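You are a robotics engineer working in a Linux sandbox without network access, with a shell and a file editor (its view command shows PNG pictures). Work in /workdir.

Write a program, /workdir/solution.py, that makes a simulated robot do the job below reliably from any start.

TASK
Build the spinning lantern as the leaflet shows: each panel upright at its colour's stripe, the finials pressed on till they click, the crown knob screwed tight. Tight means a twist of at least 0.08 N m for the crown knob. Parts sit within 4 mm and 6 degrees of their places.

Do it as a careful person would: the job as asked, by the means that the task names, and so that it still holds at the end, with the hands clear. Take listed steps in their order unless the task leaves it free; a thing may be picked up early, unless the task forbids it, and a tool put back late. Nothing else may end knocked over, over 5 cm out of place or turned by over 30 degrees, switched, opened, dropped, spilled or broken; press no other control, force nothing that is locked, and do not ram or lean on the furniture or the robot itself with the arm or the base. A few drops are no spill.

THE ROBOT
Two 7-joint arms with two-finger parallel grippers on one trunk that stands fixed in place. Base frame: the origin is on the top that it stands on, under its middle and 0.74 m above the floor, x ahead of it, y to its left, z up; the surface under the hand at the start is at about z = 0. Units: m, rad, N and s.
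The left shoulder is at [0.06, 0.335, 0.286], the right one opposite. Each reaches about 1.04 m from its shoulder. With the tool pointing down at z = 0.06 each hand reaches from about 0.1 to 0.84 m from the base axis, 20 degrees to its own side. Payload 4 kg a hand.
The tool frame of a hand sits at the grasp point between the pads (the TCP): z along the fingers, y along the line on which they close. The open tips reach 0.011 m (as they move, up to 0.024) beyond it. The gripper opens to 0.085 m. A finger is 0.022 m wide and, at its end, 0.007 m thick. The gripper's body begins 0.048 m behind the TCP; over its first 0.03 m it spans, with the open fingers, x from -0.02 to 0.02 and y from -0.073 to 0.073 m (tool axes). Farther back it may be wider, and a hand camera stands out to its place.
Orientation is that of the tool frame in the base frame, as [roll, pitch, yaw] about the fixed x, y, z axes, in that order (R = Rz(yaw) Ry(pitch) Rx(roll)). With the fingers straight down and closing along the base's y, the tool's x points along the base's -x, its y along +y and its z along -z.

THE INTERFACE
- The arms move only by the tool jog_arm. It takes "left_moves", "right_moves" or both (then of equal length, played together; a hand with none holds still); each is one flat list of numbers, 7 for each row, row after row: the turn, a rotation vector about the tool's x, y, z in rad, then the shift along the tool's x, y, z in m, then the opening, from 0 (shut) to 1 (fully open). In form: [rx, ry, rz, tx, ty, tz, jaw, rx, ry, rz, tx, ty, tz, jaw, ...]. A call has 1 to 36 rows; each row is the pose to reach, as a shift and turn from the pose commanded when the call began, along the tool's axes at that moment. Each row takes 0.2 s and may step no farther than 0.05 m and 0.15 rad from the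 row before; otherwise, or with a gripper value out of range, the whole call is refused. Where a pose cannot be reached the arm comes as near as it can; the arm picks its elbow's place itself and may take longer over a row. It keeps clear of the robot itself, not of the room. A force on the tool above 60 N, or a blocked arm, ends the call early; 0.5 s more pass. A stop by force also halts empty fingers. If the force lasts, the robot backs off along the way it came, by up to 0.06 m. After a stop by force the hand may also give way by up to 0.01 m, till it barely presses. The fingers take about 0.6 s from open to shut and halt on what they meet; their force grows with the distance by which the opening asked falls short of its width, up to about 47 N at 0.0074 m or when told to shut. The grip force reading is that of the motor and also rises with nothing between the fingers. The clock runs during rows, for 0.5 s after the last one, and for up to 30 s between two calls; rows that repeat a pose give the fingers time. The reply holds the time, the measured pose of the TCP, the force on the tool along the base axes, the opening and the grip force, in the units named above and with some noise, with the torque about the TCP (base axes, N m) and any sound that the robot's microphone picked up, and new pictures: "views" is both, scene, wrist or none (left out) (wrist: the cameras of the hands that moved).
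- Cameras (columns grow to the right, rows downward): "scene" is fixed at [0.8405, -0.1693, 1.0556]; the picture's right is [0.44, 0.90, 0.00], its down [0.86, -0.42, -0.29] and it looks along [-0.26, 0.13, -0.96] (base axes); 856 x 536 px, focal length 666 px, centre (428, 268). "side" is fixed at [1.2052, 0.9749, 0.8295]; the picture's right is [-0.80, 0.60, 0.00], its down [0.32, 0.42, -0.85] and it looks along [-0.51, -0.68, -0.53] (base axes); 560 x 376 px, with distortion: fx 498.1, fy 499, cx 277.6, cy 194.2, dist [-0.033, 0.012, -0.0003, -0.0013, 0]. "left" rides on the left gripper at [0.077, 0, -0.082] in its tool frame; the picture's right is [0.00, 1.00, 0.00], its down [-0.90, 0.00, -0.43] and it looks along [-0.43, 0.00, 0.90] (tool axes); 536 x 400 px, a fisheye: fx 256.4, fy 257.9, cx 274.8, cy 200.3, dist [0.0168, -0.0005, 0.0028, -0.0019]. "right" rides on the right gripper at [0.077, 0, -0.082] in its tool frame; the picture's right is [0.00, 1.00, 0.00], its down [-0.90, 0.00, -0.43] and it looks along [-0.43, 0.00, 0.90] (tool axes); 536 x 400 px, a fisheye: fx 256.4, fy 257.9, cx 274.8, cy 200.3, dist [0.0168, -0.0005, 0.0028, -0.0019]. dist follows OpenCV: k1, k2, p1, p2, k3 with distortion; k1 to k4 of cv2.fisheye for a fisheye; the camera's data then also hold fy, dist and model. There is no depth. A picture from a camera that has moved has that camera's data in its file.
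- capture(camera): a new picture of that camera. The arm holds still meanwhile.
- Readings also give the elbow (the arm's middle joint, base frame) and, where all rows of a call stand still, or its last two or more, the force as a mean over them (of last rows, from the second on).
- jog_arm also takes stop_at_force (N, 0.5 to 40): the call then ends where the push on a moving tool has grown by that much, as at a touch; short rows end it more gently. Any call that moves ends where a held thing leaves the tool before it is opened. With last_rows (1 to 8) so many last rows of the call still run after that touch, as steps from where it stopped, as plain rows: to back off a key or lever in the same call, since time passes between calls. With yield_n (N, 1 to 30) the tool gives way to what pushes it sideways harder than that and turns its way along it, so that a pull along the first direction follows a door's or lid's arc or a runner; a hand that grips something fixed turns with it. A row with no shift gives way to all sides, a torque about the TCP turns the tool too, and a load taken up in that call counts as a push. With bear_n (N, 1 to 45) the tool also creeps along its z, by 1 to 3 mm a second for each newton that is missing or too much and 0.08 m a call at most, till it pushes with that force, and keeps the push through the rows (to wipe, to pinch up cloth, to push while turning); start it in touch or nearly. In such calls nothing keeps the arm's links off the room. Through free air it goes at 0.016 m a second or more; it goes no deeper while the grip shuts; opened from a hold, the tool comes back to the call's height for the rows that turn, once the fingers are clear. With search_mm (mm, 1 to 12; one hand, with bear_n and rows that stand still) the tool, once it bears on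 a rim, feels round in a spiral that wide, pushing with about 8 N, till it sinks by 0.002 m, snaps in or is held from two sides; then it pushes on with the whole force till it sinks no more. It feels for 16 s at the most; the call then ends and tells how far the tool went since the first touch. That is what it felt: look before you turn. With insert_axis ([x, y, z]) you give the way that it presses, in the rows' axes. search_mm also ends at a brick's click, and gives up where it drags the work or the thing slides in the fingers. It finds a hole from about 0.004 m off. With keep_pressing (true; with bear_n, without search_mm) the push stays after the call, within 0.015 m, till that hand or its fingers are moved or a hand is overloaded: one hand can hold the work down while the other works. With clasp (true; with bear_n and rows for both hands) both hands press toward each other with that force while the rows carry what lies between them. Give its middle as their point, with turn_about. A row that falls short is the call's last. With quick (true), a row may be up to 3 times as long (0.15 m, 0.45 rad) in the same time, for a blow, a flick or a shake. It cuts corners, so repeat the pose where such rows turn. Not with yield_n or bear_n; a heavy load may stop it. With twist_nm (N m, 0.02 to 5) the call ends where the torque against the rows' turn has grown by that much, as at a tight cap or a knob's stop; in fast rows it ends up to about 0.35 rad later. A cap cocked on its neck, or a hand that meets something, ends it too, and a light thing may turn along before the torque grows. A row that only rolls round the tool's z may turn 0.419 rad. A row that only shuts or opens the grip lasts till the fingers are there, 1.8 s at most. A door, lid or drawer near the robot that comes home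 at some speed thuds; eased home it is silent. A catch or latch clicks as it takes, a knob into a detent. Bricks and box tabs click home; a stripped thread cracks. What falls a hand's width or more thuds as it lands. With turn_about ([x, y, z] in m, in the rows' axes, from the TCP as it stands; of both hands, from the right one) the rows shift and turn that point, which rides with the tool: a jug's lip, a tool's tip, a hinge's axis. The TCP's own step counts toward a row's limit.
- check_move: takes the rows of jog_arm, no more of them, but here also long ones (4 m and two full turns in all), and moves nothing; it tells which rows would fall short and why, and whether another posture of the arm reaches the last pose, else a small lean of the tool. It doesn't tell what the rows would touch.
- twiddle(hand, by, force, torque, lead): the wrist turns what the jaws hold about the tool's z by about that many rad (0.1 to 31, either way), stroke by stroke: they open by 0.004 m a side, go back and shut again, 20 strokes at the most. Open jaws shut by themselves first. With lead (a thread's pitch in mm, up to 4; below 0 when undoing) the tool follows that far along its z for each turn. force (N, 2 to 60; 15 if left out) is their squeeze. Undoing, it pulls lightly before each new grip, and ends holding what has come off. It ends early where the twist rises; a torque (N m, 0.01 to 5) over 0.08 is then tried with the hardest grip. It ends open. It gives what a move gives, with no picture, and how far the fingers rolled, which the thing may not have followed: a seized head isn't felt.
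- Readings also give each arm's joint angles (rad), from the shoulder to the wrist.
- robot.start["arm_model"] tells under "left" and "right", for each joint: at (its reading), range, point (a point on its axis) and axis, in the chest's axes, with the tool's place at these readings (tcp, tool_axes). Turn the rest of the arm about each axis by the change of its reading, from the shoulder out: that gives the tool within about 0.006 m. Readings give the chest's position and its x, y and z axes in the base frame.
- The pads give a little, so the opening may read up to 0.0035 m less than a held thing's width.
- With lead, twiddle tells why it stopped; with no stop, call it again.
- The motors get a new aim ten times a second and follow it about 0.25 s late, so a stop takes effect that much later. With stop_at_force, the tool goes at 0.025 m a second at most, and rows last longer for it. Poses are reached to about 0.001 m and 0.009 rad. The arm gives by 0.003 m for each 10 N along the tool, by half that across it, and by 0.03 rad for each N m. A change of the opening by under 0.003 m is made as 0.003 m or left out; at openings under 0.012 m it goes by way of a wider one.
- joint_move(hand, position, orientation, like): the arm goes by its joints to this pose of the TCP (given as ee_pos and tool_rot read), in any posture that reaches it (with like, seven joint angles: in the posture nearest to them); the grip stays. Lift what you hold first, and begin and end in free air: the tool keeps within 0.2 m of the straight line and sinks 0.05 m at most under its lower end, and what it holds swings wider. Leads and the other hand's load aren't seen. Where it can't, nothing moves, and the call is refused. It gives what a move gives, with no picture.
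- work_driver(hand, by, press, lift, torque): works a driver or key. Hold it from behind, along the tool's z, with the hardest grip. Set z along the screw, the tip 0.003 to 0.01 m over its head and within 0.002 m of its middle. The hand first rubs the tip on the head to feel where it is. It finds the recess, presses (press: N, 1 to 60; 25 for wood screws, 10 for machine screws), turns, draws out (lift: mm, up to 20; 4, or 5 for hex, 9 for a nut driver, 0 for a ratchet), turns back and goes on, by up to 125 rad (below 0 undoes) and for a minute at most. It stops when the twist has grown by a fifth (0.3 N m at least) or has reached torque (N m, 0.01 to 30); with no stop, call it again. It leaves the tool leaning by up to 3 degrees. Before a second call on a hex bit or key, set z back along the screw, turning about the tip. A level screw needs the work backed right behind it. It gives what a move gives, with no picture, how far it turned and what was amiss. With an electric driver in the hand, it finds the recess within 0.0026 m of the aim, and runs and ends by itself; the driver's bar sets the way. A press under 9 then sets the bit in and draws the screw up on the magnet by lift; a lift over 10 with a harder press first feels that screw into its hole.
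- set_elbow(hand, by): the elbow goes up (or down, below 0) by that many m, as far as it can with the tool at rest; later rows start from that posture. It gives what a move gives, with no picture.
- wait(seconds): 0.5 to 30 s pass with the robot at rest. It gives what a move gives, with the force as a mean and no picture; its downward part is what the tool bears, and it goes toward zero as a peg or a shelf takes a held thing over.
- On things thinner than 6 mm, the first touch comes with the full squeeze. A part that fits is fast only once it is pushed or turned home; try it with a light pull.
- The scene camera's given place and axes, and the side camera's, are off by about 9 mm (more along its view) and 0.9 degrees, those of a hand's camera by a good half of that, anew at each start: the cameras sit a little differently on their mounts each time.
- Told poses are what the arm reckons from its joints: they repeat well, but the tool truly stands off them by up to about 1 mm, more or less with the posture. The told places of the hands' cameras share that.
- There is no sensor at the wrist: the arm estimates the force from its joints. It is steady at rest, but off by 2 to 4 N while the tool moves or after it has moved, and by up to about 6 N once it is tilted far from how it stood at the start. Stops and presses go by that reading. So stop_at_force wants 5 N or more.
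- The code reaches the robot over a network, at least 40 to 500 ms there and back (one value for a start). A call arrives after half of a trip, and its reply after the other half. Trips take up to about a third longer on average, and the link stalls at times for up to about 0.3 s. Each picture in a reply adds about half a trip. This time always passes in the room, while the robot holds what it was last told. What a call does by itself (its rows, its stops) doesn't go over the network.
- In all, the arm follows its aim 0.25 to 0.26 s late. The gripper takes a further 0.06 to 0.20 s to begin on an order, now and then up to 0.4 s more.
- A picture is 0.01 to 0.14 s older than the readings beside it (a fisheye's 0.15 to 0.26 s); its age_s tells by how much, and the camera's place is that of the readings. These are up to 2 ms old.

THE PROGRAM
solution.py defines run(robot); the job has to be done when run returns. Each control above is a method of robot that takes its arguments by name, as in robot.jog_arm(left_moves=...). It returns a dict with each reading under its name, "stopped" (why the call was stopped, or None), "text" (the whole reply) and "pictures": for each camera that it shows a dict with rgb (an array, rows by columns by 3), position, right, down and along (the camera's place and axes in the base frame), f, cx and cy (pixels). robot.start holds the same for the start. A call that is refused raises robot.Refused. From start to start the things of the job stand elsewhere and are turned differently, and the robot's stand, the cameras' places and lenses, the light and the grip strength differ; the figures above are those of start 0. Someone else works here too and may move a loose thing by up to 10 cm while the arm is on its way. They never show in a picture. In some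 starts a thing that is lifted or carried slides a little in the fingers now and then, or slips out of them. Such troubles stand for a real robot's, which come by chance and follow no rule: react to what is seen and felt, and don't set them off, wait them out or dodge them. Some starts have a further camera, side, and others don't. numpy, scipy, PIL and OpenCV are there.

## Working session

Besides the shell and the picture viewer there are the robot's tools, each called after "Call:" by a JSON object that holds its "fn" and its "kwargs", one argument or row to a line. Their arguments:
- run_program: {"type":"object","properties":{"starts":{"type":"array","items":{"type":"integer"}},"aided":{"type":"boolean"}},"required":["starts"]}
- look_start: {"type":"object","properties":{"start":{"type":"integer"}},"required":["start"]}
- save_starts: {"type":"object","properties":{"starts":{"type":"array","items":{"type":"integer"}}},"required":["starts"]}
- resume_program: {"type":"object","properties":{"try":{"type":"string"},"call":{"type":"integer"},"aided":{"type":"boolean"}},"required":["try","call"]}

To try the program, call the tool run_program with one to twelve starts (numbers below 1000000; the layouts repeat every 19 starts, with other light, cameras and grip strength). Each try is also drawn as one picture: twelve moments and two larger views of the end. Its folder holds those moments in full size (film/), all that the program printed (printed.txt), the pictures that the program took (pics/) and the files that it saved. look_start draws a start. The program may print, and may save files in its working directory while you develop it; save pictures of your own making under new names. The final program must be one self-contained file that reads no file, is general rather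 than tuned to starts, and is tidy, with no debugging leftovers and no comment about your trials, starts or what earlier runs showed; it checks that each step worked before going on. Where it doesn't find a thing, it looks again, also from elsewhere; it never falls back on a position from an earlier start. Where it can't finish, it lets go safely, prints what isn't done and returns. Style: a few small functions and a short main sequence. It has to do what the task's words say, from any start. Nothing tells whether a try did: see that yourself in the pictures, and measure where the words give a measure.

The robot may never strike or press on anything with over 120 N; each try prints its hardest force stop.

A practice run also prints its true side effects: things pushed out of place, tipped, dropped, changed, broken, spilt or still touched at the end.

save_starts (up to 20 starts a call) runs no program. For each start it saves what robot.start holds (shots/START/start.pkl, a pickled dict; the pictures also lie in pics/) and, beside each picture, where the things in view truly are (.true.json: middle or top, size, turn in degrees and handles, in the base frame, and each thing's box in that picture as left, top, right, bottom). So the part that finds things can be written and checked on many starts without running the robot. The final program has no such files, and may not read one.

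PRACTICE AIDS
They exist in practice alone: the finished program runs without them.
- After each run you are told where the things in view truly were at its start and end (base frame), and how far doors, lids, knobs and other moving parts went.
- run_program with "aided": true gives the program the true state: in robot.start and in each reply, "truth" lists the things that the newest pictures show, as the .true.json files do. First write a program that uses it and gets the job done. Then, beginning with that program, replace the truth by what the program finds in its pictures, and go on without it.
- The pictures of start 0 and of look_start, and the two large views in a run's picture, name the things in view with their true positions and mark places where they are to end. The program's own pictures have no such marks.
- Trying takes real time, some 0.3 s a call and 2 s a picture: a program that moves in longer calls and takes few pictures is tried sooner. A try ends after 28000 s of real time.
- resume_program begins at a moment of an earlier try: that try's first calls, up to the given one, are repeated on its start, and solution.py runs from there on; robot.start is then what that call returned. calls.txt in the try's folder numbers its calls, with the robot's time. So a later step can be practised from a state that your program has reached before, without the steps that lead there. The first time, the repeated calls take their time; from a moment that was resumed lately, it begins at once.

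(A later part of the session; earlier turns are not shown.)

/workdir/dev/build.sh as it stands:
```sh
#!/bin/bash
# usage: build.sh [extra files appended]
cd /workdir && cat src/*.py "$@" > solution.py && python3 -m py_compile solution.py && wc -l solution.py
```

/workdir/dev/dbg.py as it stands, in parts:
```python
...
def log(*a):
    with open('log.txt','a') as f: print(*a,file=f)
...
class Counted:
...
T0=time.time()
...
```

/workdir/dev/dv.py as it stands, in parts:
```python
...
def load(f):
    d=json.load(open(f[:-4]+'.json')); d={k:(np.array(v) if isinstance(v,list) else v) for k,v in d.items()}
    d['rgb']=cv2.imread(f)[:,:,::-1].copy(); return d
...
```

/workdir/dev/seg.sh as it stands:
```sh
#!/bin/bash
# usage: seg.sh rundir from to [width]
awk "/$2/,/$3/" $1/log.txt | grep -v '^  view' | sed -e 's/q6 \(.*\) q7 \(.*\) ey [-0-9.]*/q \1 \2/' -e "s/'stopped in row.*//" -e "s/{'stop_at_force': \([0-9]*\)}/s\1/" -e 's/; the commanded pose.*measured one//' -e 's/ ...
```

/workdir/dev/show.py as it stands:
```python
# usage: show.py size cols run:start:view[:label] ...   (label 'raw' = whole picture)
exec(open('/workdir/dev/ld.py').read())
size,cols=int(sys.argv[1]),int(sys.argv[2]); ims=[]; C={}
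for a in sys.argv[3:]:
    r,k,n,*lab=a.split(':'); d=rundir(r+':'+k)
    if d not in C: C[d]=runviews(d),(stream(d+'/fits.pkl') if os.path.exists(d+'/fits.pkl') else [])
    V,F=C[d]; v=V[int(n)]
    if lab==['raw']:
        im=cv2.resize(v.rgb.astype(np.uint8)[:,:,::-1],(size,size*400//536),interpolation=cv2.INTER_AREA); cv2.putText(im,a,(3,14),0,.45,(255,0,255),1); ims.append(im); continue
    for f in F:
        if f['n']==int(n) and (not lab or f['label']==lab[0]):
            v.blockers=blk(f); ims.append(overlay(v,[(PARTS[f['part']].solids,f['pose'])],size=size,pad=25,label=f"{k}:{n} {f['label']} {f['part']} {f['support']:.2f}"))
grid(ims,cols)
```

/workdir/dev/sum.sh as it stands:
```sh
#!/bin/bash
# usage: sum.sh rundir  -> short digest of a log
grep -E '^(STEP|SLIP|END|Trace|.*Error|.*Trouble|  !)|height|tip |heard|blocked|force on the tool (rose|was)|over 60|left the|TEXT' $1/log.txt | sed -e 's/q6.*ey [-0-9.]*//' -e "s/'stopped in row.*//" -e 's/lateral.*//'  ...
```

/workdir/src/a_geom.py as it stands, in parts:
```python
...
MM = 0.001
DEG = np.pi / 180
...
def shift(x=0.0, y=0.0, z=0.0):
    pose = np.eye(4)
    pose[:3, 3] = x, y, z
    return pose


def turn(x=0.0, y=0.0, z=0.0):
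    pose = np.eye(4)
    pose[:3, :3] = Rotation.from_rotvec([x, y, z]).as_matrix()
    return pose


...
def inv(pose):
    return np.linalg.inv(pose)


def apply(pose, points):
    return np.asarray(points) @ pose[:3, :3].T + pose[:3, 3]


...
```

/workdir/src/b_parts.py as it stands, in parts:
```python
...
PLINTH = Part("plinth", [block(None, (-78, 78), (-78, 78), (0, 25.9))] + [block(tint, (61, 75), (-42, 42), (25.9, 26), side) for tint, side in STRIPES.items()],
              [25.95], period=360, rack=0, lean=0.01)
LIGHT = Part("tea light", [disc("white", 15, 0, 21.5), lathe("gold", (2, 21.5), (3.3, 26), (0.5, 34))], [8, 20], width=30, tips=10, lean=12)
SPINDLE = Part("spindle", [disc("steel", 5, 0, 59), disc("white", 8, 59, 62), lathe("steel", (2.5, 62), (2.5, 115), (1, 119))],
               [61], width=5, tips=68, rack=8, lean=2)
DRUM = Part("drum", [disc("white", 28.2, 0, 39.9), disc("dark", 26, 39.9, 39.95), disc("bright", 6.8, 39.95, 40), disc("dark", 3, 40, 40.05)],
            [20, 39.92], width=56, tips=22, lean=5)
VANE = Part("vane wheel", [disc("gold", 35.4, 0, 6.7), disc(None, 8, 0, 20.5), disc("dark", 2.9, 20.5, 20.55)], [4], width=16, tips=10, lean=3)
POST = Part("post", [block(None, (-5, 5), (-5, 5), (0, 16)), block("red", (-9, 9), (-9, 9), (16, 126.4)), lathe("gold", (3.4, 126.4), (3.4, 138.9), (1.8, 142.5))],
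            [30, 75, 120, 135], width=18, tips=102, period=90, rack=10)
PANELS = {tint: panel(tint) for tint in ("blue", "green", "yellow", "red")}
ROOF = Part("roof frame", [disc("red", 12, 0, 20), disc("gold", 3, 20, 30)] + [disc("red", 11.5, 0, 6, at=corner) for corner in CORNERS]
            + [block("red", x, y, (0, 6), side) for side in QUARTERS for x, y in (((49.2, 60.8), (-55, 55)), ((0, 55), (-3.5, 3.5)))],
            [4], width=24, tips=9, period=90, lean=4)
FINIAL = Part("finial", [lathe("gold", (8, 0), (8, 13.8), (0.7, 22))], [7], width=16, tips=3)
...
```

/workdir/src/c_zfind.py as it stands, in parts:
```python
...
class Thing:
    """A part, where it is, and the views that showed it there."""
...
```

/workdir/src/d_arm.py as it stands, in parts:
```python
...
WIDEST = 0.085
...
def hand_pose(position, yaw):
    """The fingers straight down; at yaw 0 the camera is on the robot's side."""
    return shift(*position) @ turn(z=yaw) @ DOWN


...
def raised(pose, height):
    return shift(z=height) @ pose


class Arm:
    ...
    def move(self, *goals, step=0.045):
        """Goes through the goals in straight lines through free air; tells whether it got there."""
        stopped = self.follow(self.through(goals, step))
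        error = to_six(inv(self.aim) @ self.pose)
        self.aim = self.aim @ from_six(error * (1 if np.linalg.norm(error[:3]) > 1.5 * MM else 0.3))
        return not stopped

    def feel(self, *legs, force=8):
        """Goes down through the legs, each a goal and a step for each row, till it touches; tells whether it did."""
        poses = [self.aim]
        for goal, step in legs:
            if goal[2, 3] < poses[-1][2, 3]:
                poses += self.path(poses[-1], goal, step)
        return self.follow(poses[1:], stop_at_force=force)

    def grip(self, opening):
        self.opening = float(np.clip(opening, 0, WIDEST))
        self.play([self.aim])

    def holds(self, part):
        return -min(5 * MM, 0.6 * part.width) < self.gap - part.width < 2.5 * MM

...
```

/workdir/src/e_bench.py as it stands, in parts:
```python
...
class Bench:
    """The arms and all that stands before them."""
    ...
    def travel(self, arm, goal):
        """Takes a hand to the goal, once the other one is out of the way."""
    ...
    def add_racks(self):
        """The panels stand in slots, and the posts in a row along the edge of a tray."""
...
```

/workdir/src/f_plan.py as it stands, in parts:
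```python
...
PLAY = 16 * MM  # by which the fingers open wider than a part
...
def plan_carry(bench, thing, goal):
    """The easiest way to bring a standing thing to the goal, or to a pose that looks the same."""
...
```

View /tmp/a.png

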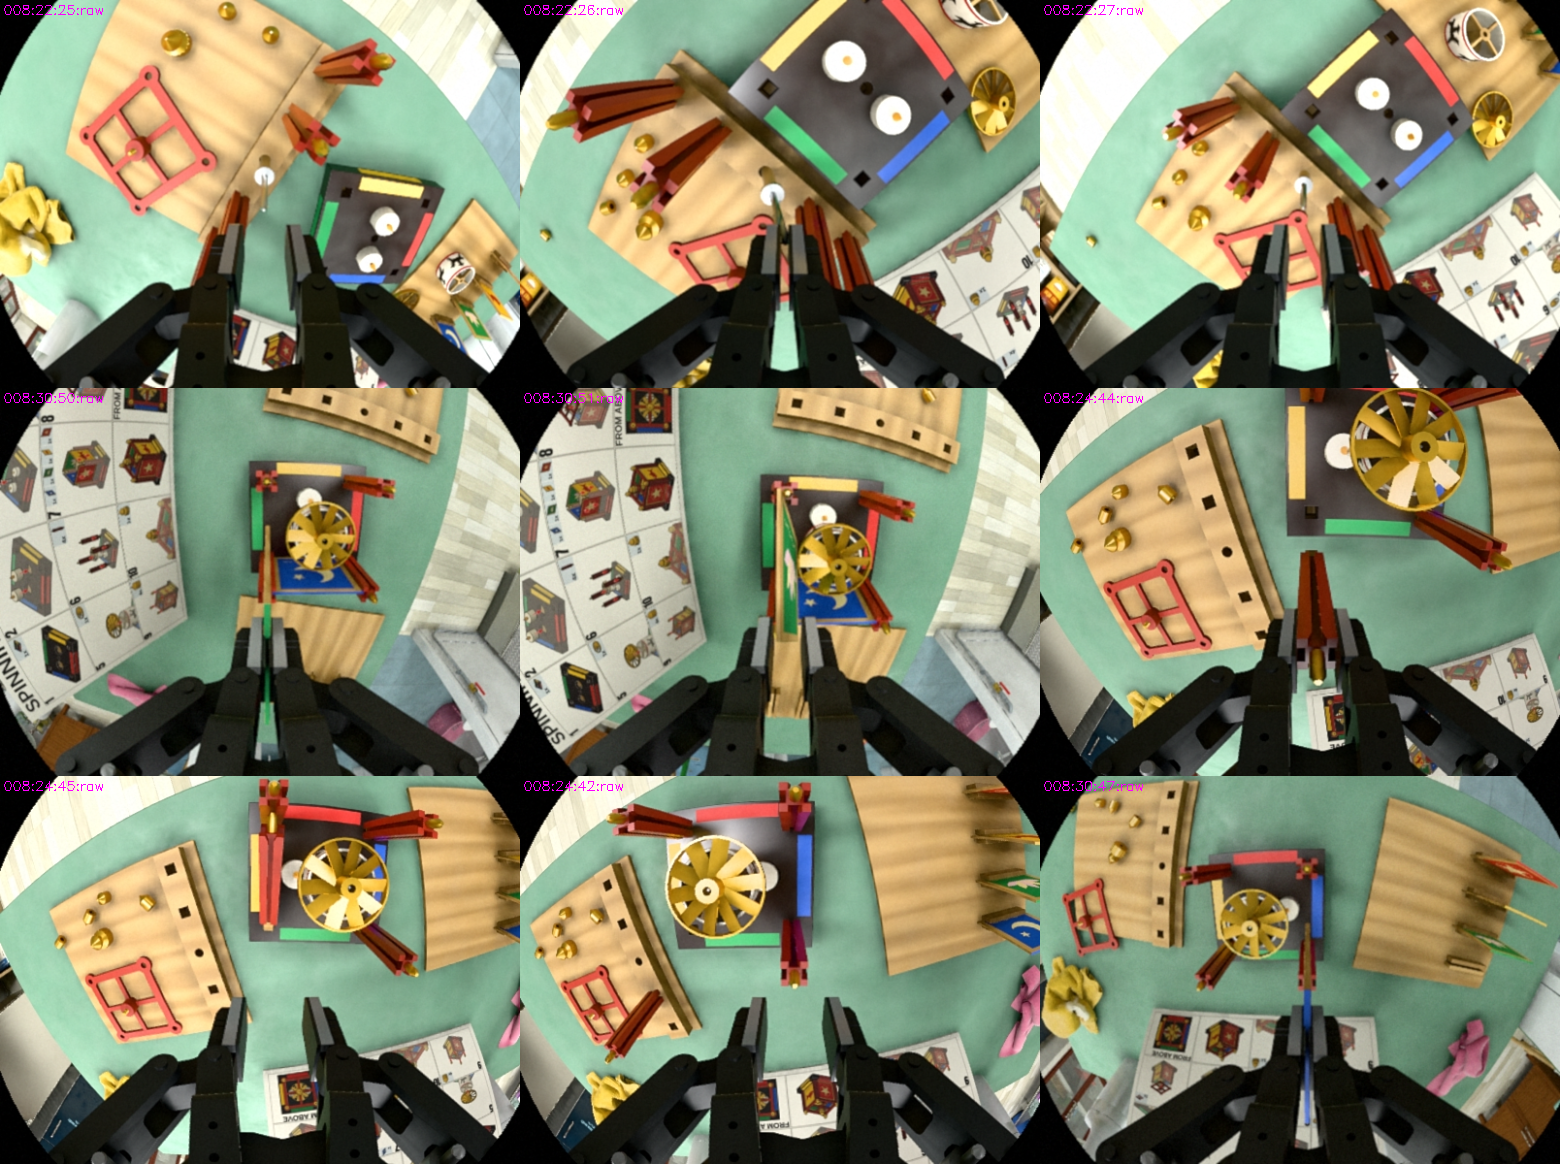

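```bash
cd /workdir; python3 -c "
import json;d=json.load(open('shots/1/pics/000_scene.true.json'));print(type(d));print(json.dumps(d)[:1500])"; cat dev/dv.py dev/ld.py; python3 dev/show.py 500 3 008:22:26:load 008:30:50:load 008:24:44:load 008:23:26:load 008:30:47:load 008:24:41:load
```

```text
<class 'dict'>
{"time_s": 0.0, "things": [{"name": "lantern plinth", "centre": [0.541, 0.108, 0.013], "size": [0.156, 0.156, 0.026], "yaw": -58.0, "tilt": 0, "foot_top_z": [0.0, 0.026], "box": [421, 188, 537, 303]}, {"name": "battery tea light", "centre": [0.444, -0.274, 0.016], "size": [0.03, 0.03, 0.022], "yaw": 33.0, "tilt": 27, "foot_top_z": [-0.003, 0.035], "box": [272, 101, 291, 123]}, {"name": "battery tea light", "centre": [0.669, -0.111, 0.019], "size": [0.03, 0.03, 0.022], "yaw": -17.0, "tilt": 0, "foot_top_z": [0.008, 0.03], "box": [314, 263, 334, 282]}, {"name": "lantern spindle", "centre": [0.565, 0.27, 0.068], "size": [0.016, 0.016, 0.119], "yaw": 90.0, "tilt": 0, "foot_top_z": [0.008, 0.127], "box": [566, 287, 583, 297]}, {"name": "picture drum", "centre": [0.6, -0.087, 0.028], "size": [0.057, 0.054, 0.04], "yaw": 91.0, "tilt": 0, "foot_top_z": [0.008, 0.048], "box": [334, 218, 372, 256]}, {"name": "vane wheel", "centre": [0.466, -0.074, 0.018], "size": [0.074, 0.071, 0.02], "yaw": 86.0, "tilt": 0, "foot_top_z": [0.008, 0.028], "box": [368, 144, 412, 187]}, {"name": "grooved post", "centre": [0.669, 0.27, 0.082], "size": [0.018, 0.018, 0.143], "yaw": 90.0, "tilt": 0, "foot_top_z": [0.01, 0.153], "box": [540, 347, 568, 366]}, {"name": "grooved post", "centre": [0.617, 0.27, 0.082], "size": [0.018, 0.018, 0.143], "yaw": 90.0, "tilt": 0, "foot_top_z": [0.01, 0.153], "box": [551, 315, 579, 332]}, {"name": "grooved post", "centre": [0.513, 0.27, 0.082], "size": [0.018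, 0.018, 0.14
# offline helpers; exec'd after the src parts
import json,glob,pickle,sys
def load(f):
    d=json.load(open(f[:-4]+'.json')); d={k:(np.array(v) if isinstance(v,list) else v) for k,v in d.items()}
    d['rgb']=cv2.imread(f)[:,:,::-1].copy(); return d
def overlay(view,items,size=420,pad=12,label='',box=None,edges=False):
    outs=[outline(view,s,p) for s,p in items]
    allp=np.vstack([o[2] for o in outs]+([view.project(p[:3,3])[None] for s,p in items] if not sum(len(o[2]) for o in outs) else []))
    lo,hi=(allp.min(0)-pad,allp.max(0)+pad) if box is None else (np.array(box[:2]),np.array(box[2:]))
    c=(lo+hi)/2; sc=size/max(hi-lo)
    M=np.array([[sc,0,size/2-sc*c[0]],[0,sc,size/2-sc*c[1]]])
    im=cv2.warpAffine(view.rgb.astype(np.uint8)[:,:,::-1],M,(size,size),flags=cv2.INTER_CUBIC)
    for o in outs:
        if not len(o[2]): continue
        off,w=find_edges(view,o[1],o[2],o[3],2)
        for p,e,ww in zip(o[2],off,w):
            q=(p*sc+M[:,2]); cv2.circle(im,(int(q[0]*16),int(q[1]*16)),16,(255,255,0) if ww>.4 and abs(e)<1 else (255,0,255),-1,cv2.LINE_AA,4)
    cv2.putText(im,label,(3,14),0,0.45,(0,0,0),3);cv2.putText(im,label,(3,14),0,0.45,(255,255,255),1)
    return im
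def grid(ims,cols,f='/tmp/a.png'):
    h=max(i.shape[0] for i in ims);w=max(i.shape[1] for i in ims);rows=(len(ims)+cols-1)//cols
    G=np.zeros((rows*h,cols*w,3),np.uint8)
    for k,i in enumerate(ims): G[k//cols*h:k//cols*h+i.shape[0],k%cols*w:k%cols*w+i.shape[1]]=i
    cv2.imwrite(f,G)
def plane(view,o,ex,ey,w,h,res,g=0.005):
    u=np.arange(-w,w,res); v=np.arange(h,-h,-res)
    P=o+u[None,:,None]*ex+v[:,None,None]*ey
    im=view.colours(view.project(P)).astype(np.uint8)[:,:,::-1].copy()
    for k in range(-int(w/g),int(w/g)+1):
        for j in range(-int(h/g),int(h/g)+1):
            x,y=int(round((k*g+w)/res)),int(round((h-j*g)/res))
            cv2.circle(im,(x,y),1 if (k%2 or j%2) else 2,(255,255,0) if k and j else (255,0,255),-1)
    return im
def s6(p): 
    s=to_six(p); return '[%.1f %.1f %.1f | %.2f %.2f %.2f]'%(*(s[:3]*1e3),*(s[3:]/DEG))
def A(*a): return np.array(a,float)
np.set_printoptions(precision=3,suppress=True,linewidth=200)
def told(p):
    return shift(*p['position'])@turn(*Rotation.from_matrix(np.array([p['right'],p['down'],p['along']]).T).as_rotvec())
CORR0={'left':from_six(np.r_[A(.243,-.7,1.26)*1e-3,A(.397,.127,.043)*DEG]),'right':from_six(np.r_[A(-1.543,5.927,11.44)*1e-3,A(-.36,-.318,.443)*DEG])}
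def V0(f):
    p=load('/workdir/runs/'+f+'.png'); return View(p,told(p)@CORR0[f.split('_')[-1]])
def VS(s): return View(s['pic'],s['pose']@MOUNT@CORR0[s['hand']])
def tune(fn,par,groups,free=None,its=(4,3,2,2),prior=1.5):
    """groups: [views,pose,slack]"""
    from scipy.spatial import cKDTree
    names=free or list(par); p0=np.array([par[k] for k in names],float); p=p0.copy()
    mk=lambda p: fn(**{**par,**dict(zip(names,p))})
    xs=[np.zeros(6) for g in groups]
    for g in groups:
        g[0]=[v for v in g[0] if len(outline(v,mk(p),g[1])[0])>30]
        g.append(fit(g[0],mk(p),g[1],g[2]).pose); g[2]=np.asarray(g[2])*np.repeat([MM,DEG],3)
    for g,x in zip(groups,xs): x[:]=to_six(inv(g[1])@g[3])/g[2]
    for reach in its:
        M=mk(p);E=[]
        for gi,g in enumerate(groups):
            for v in g[0]:
                pts,ti,px,n=outline(v,M,g[1]@from_six(xs[gi]*g[2])); off,w=find_edges(v,ti,px,n,reach); E.append((gi,v,px+off[:,None]*n,w,px,n))
        def res(z):
            M=mk(z[:len(p)]);o=[]
            for gi,v,goal,w,px0,n0 in E:
                g=groups[gi]; pts,ti,px,n=outline(v,M,g[1]@from_six(z[len(p)+6*gi:len(p)+6*gi+6]*g[2]))
                d,j=cKDTree(np.c_[px,n*3]).query(np.c_[px0,n0*3]); o.append(np.sum((px[j]-goal)*n[j],1)*(d<2.5))
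            return np.concatenate(o)
        z=np.r_[p,np.concatenate(xs)]; w=np.concatenate([e[3] for e in E]); r=res(z)
        hs=np.r_[np.full(len(p),.15),np.concatenate([np.minimum(1,np.array([2e-4]*3+[3e-3]*3)/g[2]) for g in groups])]
        J=np.array([(res(z+h*a)-res(z-h*a))/2/h for h,a in zip(hs,np.eye(len(z)))]).T
        W=np.r_[np.full(len(p),1/prior**2),np.ones(6*len(groups))]; z0=np.r_[p0,np.zeros(6*len(groups))];st=np.zeros(len(z))
        for sc in(reach,1.5,1,.7,.7):
            t=w/(1+((r+J@st)/sc)**2)**2
            st=-np.linalg.solve(J.T*t@J+np.diag(W),J.T@(t*r)+W*(z-z0))
        z+=st;p=z[:len(p)];xs=list(z[len(p):].reshape(-1,6))
    print(fn.__name__,{k:round(float(v),2) for k,v in zip(names,p)})
    ims=[]
    for g,x in zip(groups,xs):
        g[3]=g[1]@from_six(x*g[2]); print('   ',s6(g[3]),round(fit(g[0],mk(p),g[3],g[2]/np.repeat([MM,DEG],3),reaches=(2,)).support,2))
        ims+=[overlay(v,[(mk(p),g[3])],size=290) for v in g[0]]
    return ims
def dataset(k):
    d=glob.glob(f'/workdir/runs/00[56]_start{k}')[0]
    S=pickle.load(open(d+'/shots.pkl','rb'))
    for s in S:
        v=View(s['pic'],s['pose']@MOUNT); v.tool=s['pose']; v.blockers=[(fingers(s['gap']),s['pose'])]; s['view']=v
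    tr=json.load(open(f'/workdir/shots/{k}/pics/000_scene.true.json'))['things']
    return S,tr
def stream(f):
    out=[]
    with open(f,'rb') as h:
        while True:
            try: out.append(pickle.load(h))
            except EOFError: return out
PARTS={p.name:p for p in [PLINTH,*KIT]}
def runviews(d):
    V={}
    for s in stream(d+'/views.pkl'):
        v=View(dict(rgb=s['rgb'],f=s['focal'][0],fy=s['focal'][1],cx=s['centre'][0],cy=s['centre'][1],dist=s['fisheye'],model='fisheye'),s['tool']@s['camera'])
        v.tool=s['tool'];v.gap=s['gap'];v.hand=s['hand'];v.n=s['n'];v.blockers=[(fingers(s['gap']),s['tool'])];V[s['n']]=v
    return V
def blk(f): return [([Solid(p,t) for p,t in b],w) for b,w in f['blockers']]
def rundir(a):
    r,k=a.split(':'); return glob.glob(f'/workdir/runs/{int(r):03d}_*start{k}')[0]
import os,glob as _g
for f in sorted(_g.glob('/workdir/src/*.py'))+['/workdir/dev/dv.py']:
    exec(compile(open(f).read(),f,'exec'))
```

View /tmp/a.png

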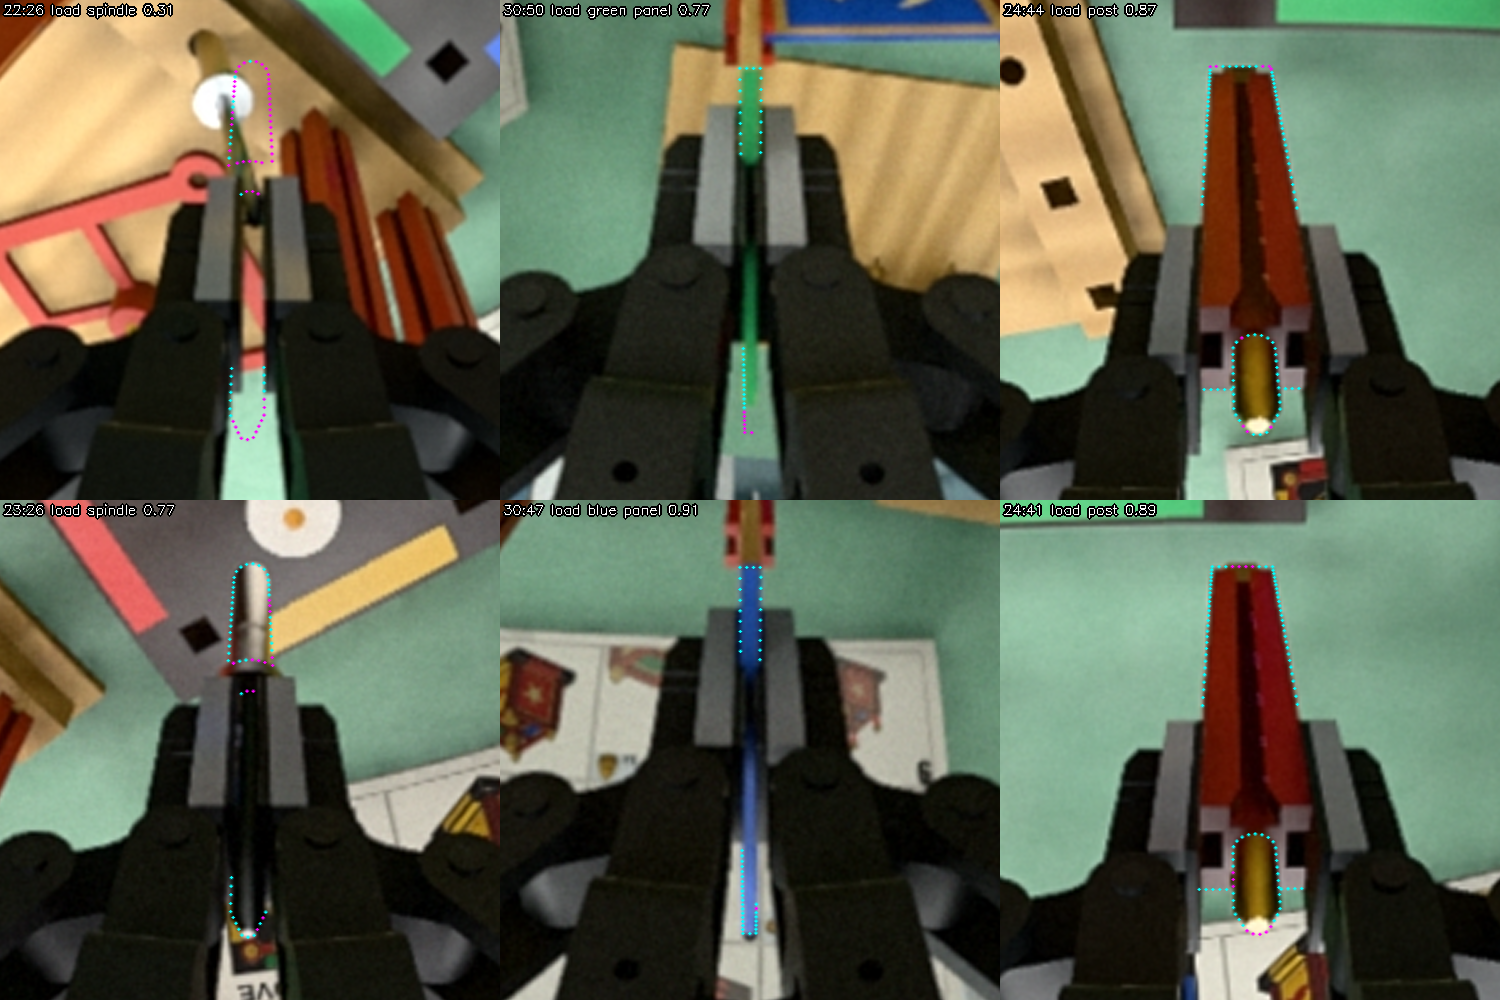

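```bash
cd /workdir
cat > /tmp/x1.py <<'E'

NAMES={'battery tea light':LIGHT,'lantern spindle':SPINDLE,'picture drum':DRUM,'vane wheel':VANE,'grooved post':POST,'roof frame':ROOF,'corner finial':FINIAL,**{k+' lantern panel':v for k,v in PANELS.items()}}
def things_of(tr):
    tr=tr['things'] if isinstance(tr,dict) and 'things' in tr else tr
    if isinstance(tr,dict): tr=[t for v in tr.values() for t in (v['things'] if isinstance(v,dict) else v)]
    return tr
def run(robot):
    bench=Bench(Counted(robot)); R,L=bench.arms
    R.rest=hand_pose((0.45,-0.38,0.34),np.pi)
    for arm in bench.arms: arm.move(raised(arm.aim, max(0, 0.3 - arm.aim[2, 3])), hand_pose((0.42, 0.38 * arm.side, 0.36), 60 * DEG * arm.side))
    tr=things_of(robot.capture(camera='scene')['truth'])
    tr+= [t for t in things_of(robot.start['truth']) if not any(np.linalg.norm(np.subtract(t['centre'],u['centre']))<.01 for u in tr)]
    for t in tr:
        if t['name']=='lantern plinth': bench.plinth=Thing(PLINTH,shift(*t['centre'][:2])@turn(z=t['yaw']*DEG)); bench.built=[bench.plinth]
        if t['name'] in NAMES and t['tilt']<6:
            p=NAMES[t['name']]; yaw=t['yaw']*DEG
            if p in PANELS.values() and t['size'][0]>t['size'][1]: yaw+=np.pi/2
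            th=Thing(p,shift(*t['centre'][:2],p.level if p.racked else max(0,t['foot_top_z'][0]))@turn(z=yaw)); th.name=t['name']; bench.loose.append(th)
    bench.add_racks()
    order=[LIGHT,SPINDLE,DRUM,VANE,POST,*PANELS.values(),ROOF,FINIAL]
    todo=sorted(bench.loose,key=lambda t:order.index(t.part))
    def where(arm,th,near):
        tr=things_of(robot.capture(camera=arm.name)['truth'])
        c=[t for t in tr if t['name']==th.name]
        if not c: return None
        return min(c,key=lambda t:np.linalg.norm(np.array(t['centre'])-near))
    n=0
    for th in todo+todo[:9]:
        if th not in bench.loose: continue
        try:
            n+=1; part=th.part; plan=plan_carry(bench,th,th.pose); arm=plan.arm; hand=th.pose@plan.grip
            arm.opening=min(part.width+PLAY,WIDEST); bench.travel(arm,raised(hand,part.size[2]-part.tips+0.03))
            t0=where(arm,th,th.middle)
            if t0 is None: log('N',n,part.name,'unseen'); continue
            c0=np.array(t0['centre'])
            if np.linalg.norm((c0-th.middle)[:2])>.004:
                log('N',n,part.name,'MOVED',((c0-th.middle)*1e3).round(),t0['yaw'],t0['tilt']); th.pose=shift(*(c0-th.middle)[:2])@th.pose; continue
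            arm.feel((hand,8*MM)); arm.grip(part.width-4*MM if part is DRUM else 0)
            if not arm.holds(part): log('N',n,part.name,'MISS',arm.gap); arm.grip(part.width+PLAY); arm.move(raised(hand,.08)); continue
            local=apply(inv(arm.pose),c0); out=[]; top=raised(hand,0.17); side=shift(0,-0.12*arm.side)@top; lost=False; tg=arm.reply['time']
            for label,goals,step in (('lift',[raised(hand,.03)],.012),('high',[top],.045),('carry',[side,top],.045),('low',[raised(hand,.04)],.03)):
                arm.heard=''; arm.move(*goals,step=step); t=where(arm,th,apply(arm.pose,local))
                if t is None: t=min([u for u in things_of(robot.capture(camera='scene')['truth']) if u['name']==th.name] or [None],key=lambda u:0)
                d=None if t is None else ((apply(inv(arm.pose),t['centre'])-local)*1e3).round().astype(int)
                if d is None or np.abs(d).max()>1 or t['tilt']>2 or not arm.holds(part): out.append('%s %.1fs d%s tilt %s gap %.1f %s'%(label,arm.reply['time']-tg,d,t and t['tilt'],arm.gap*1e3,arm.heard))
                if not arm.holds(part): lost=True; out.append('LOST at %s from %s'%(t and t['centre'],c0)); break
            log('N',n,part.name,'t%.0f'%tg,' ; '.join(out))
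            if lost:
                bench.loose.remove(th); arm.move(raised(arm.aim,max(0,.3-arm.aim[2,3]))); continue
            back=shift(*((c0-t['centre'])*(1,1,0)))@raised(hand,.04); arm.move(back); arm.feel((raised(back,-.042),4*MM),force=6)
            arm.grip(part.width+PLAY); arm.move(raised(arm.aim,.075),step=.03)
        except Exception: log(traceback.format_exc()); break
    log('END wall %.0f'%(time.time()-T0))
E
dev/build.sh dev/dbg.py /tmp/x1.py; python3 - <<'E'
import json
for t in json.load(open('/workdir/shots/1/pics/000_scene.true.json'))['things']:
    if 'panel' in t['name'] or 'roof' in t['name'] or 'fin' in t['name']: print(t)
E
```

```text
1249 solution.py
{'name': 'red lantern panel', 'centre': [0.666, -0.22, 0.061], 'size': [0.098, 0.003, 0.105], 'yaw': 91.0, 'tilt': 2, 'foot_top_z': [0.008, 0.113], 'box': [216, 229, 292, 260]}
{'name': 'yellow lantern panel', 'centre': [0.608, -0.222, 0.061], 'size': [0.098, 0.003, 0.105], 'yaw': 91.0, 'tilt': 2, 'foot_top_z': [0.008, 0.113], 'box': [230, 192, 304, 227]}
{'name': 'green lantern panel', 'centre': [0.55, -0.223, 0.061], 'size': [0.098, 0.003, 0.105], 'yaw': 91.0, 'tilt': 2, 'foot_top_z': [0.008, 0.113], 'box': [243, 156, 316, 194]}
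{'name': 'blue lantern panel', 'centre': [0.492, -0.224, 0.061], 'size': [0.098, 0.003, 0.105], 'yaw': 91.0, 'tilt': 2, 'foot_top_z': [0.008, 0.113], 'box': [256, 121, 328, 161]}
{'name': 'roof frame', 'centre': [0.48, 0.479, 0.023], 'size': [0.133, 0.133, 0.03], 'yaw': -144.0, 'tilt': 0, 'foot_top_z': [0.008, 0.038], 'box': [656, 240, 758, 339]}
{'name': 'corner finial', 'centre': [0.67, 0.33, 0.019], 'size': [0.016, 0.016, 0.022], 'yaw': 90.0, 'tilt': 0, 'foot_top_z': [0.008, 0.03], 'box': [576, 363, 587, 373]}
```

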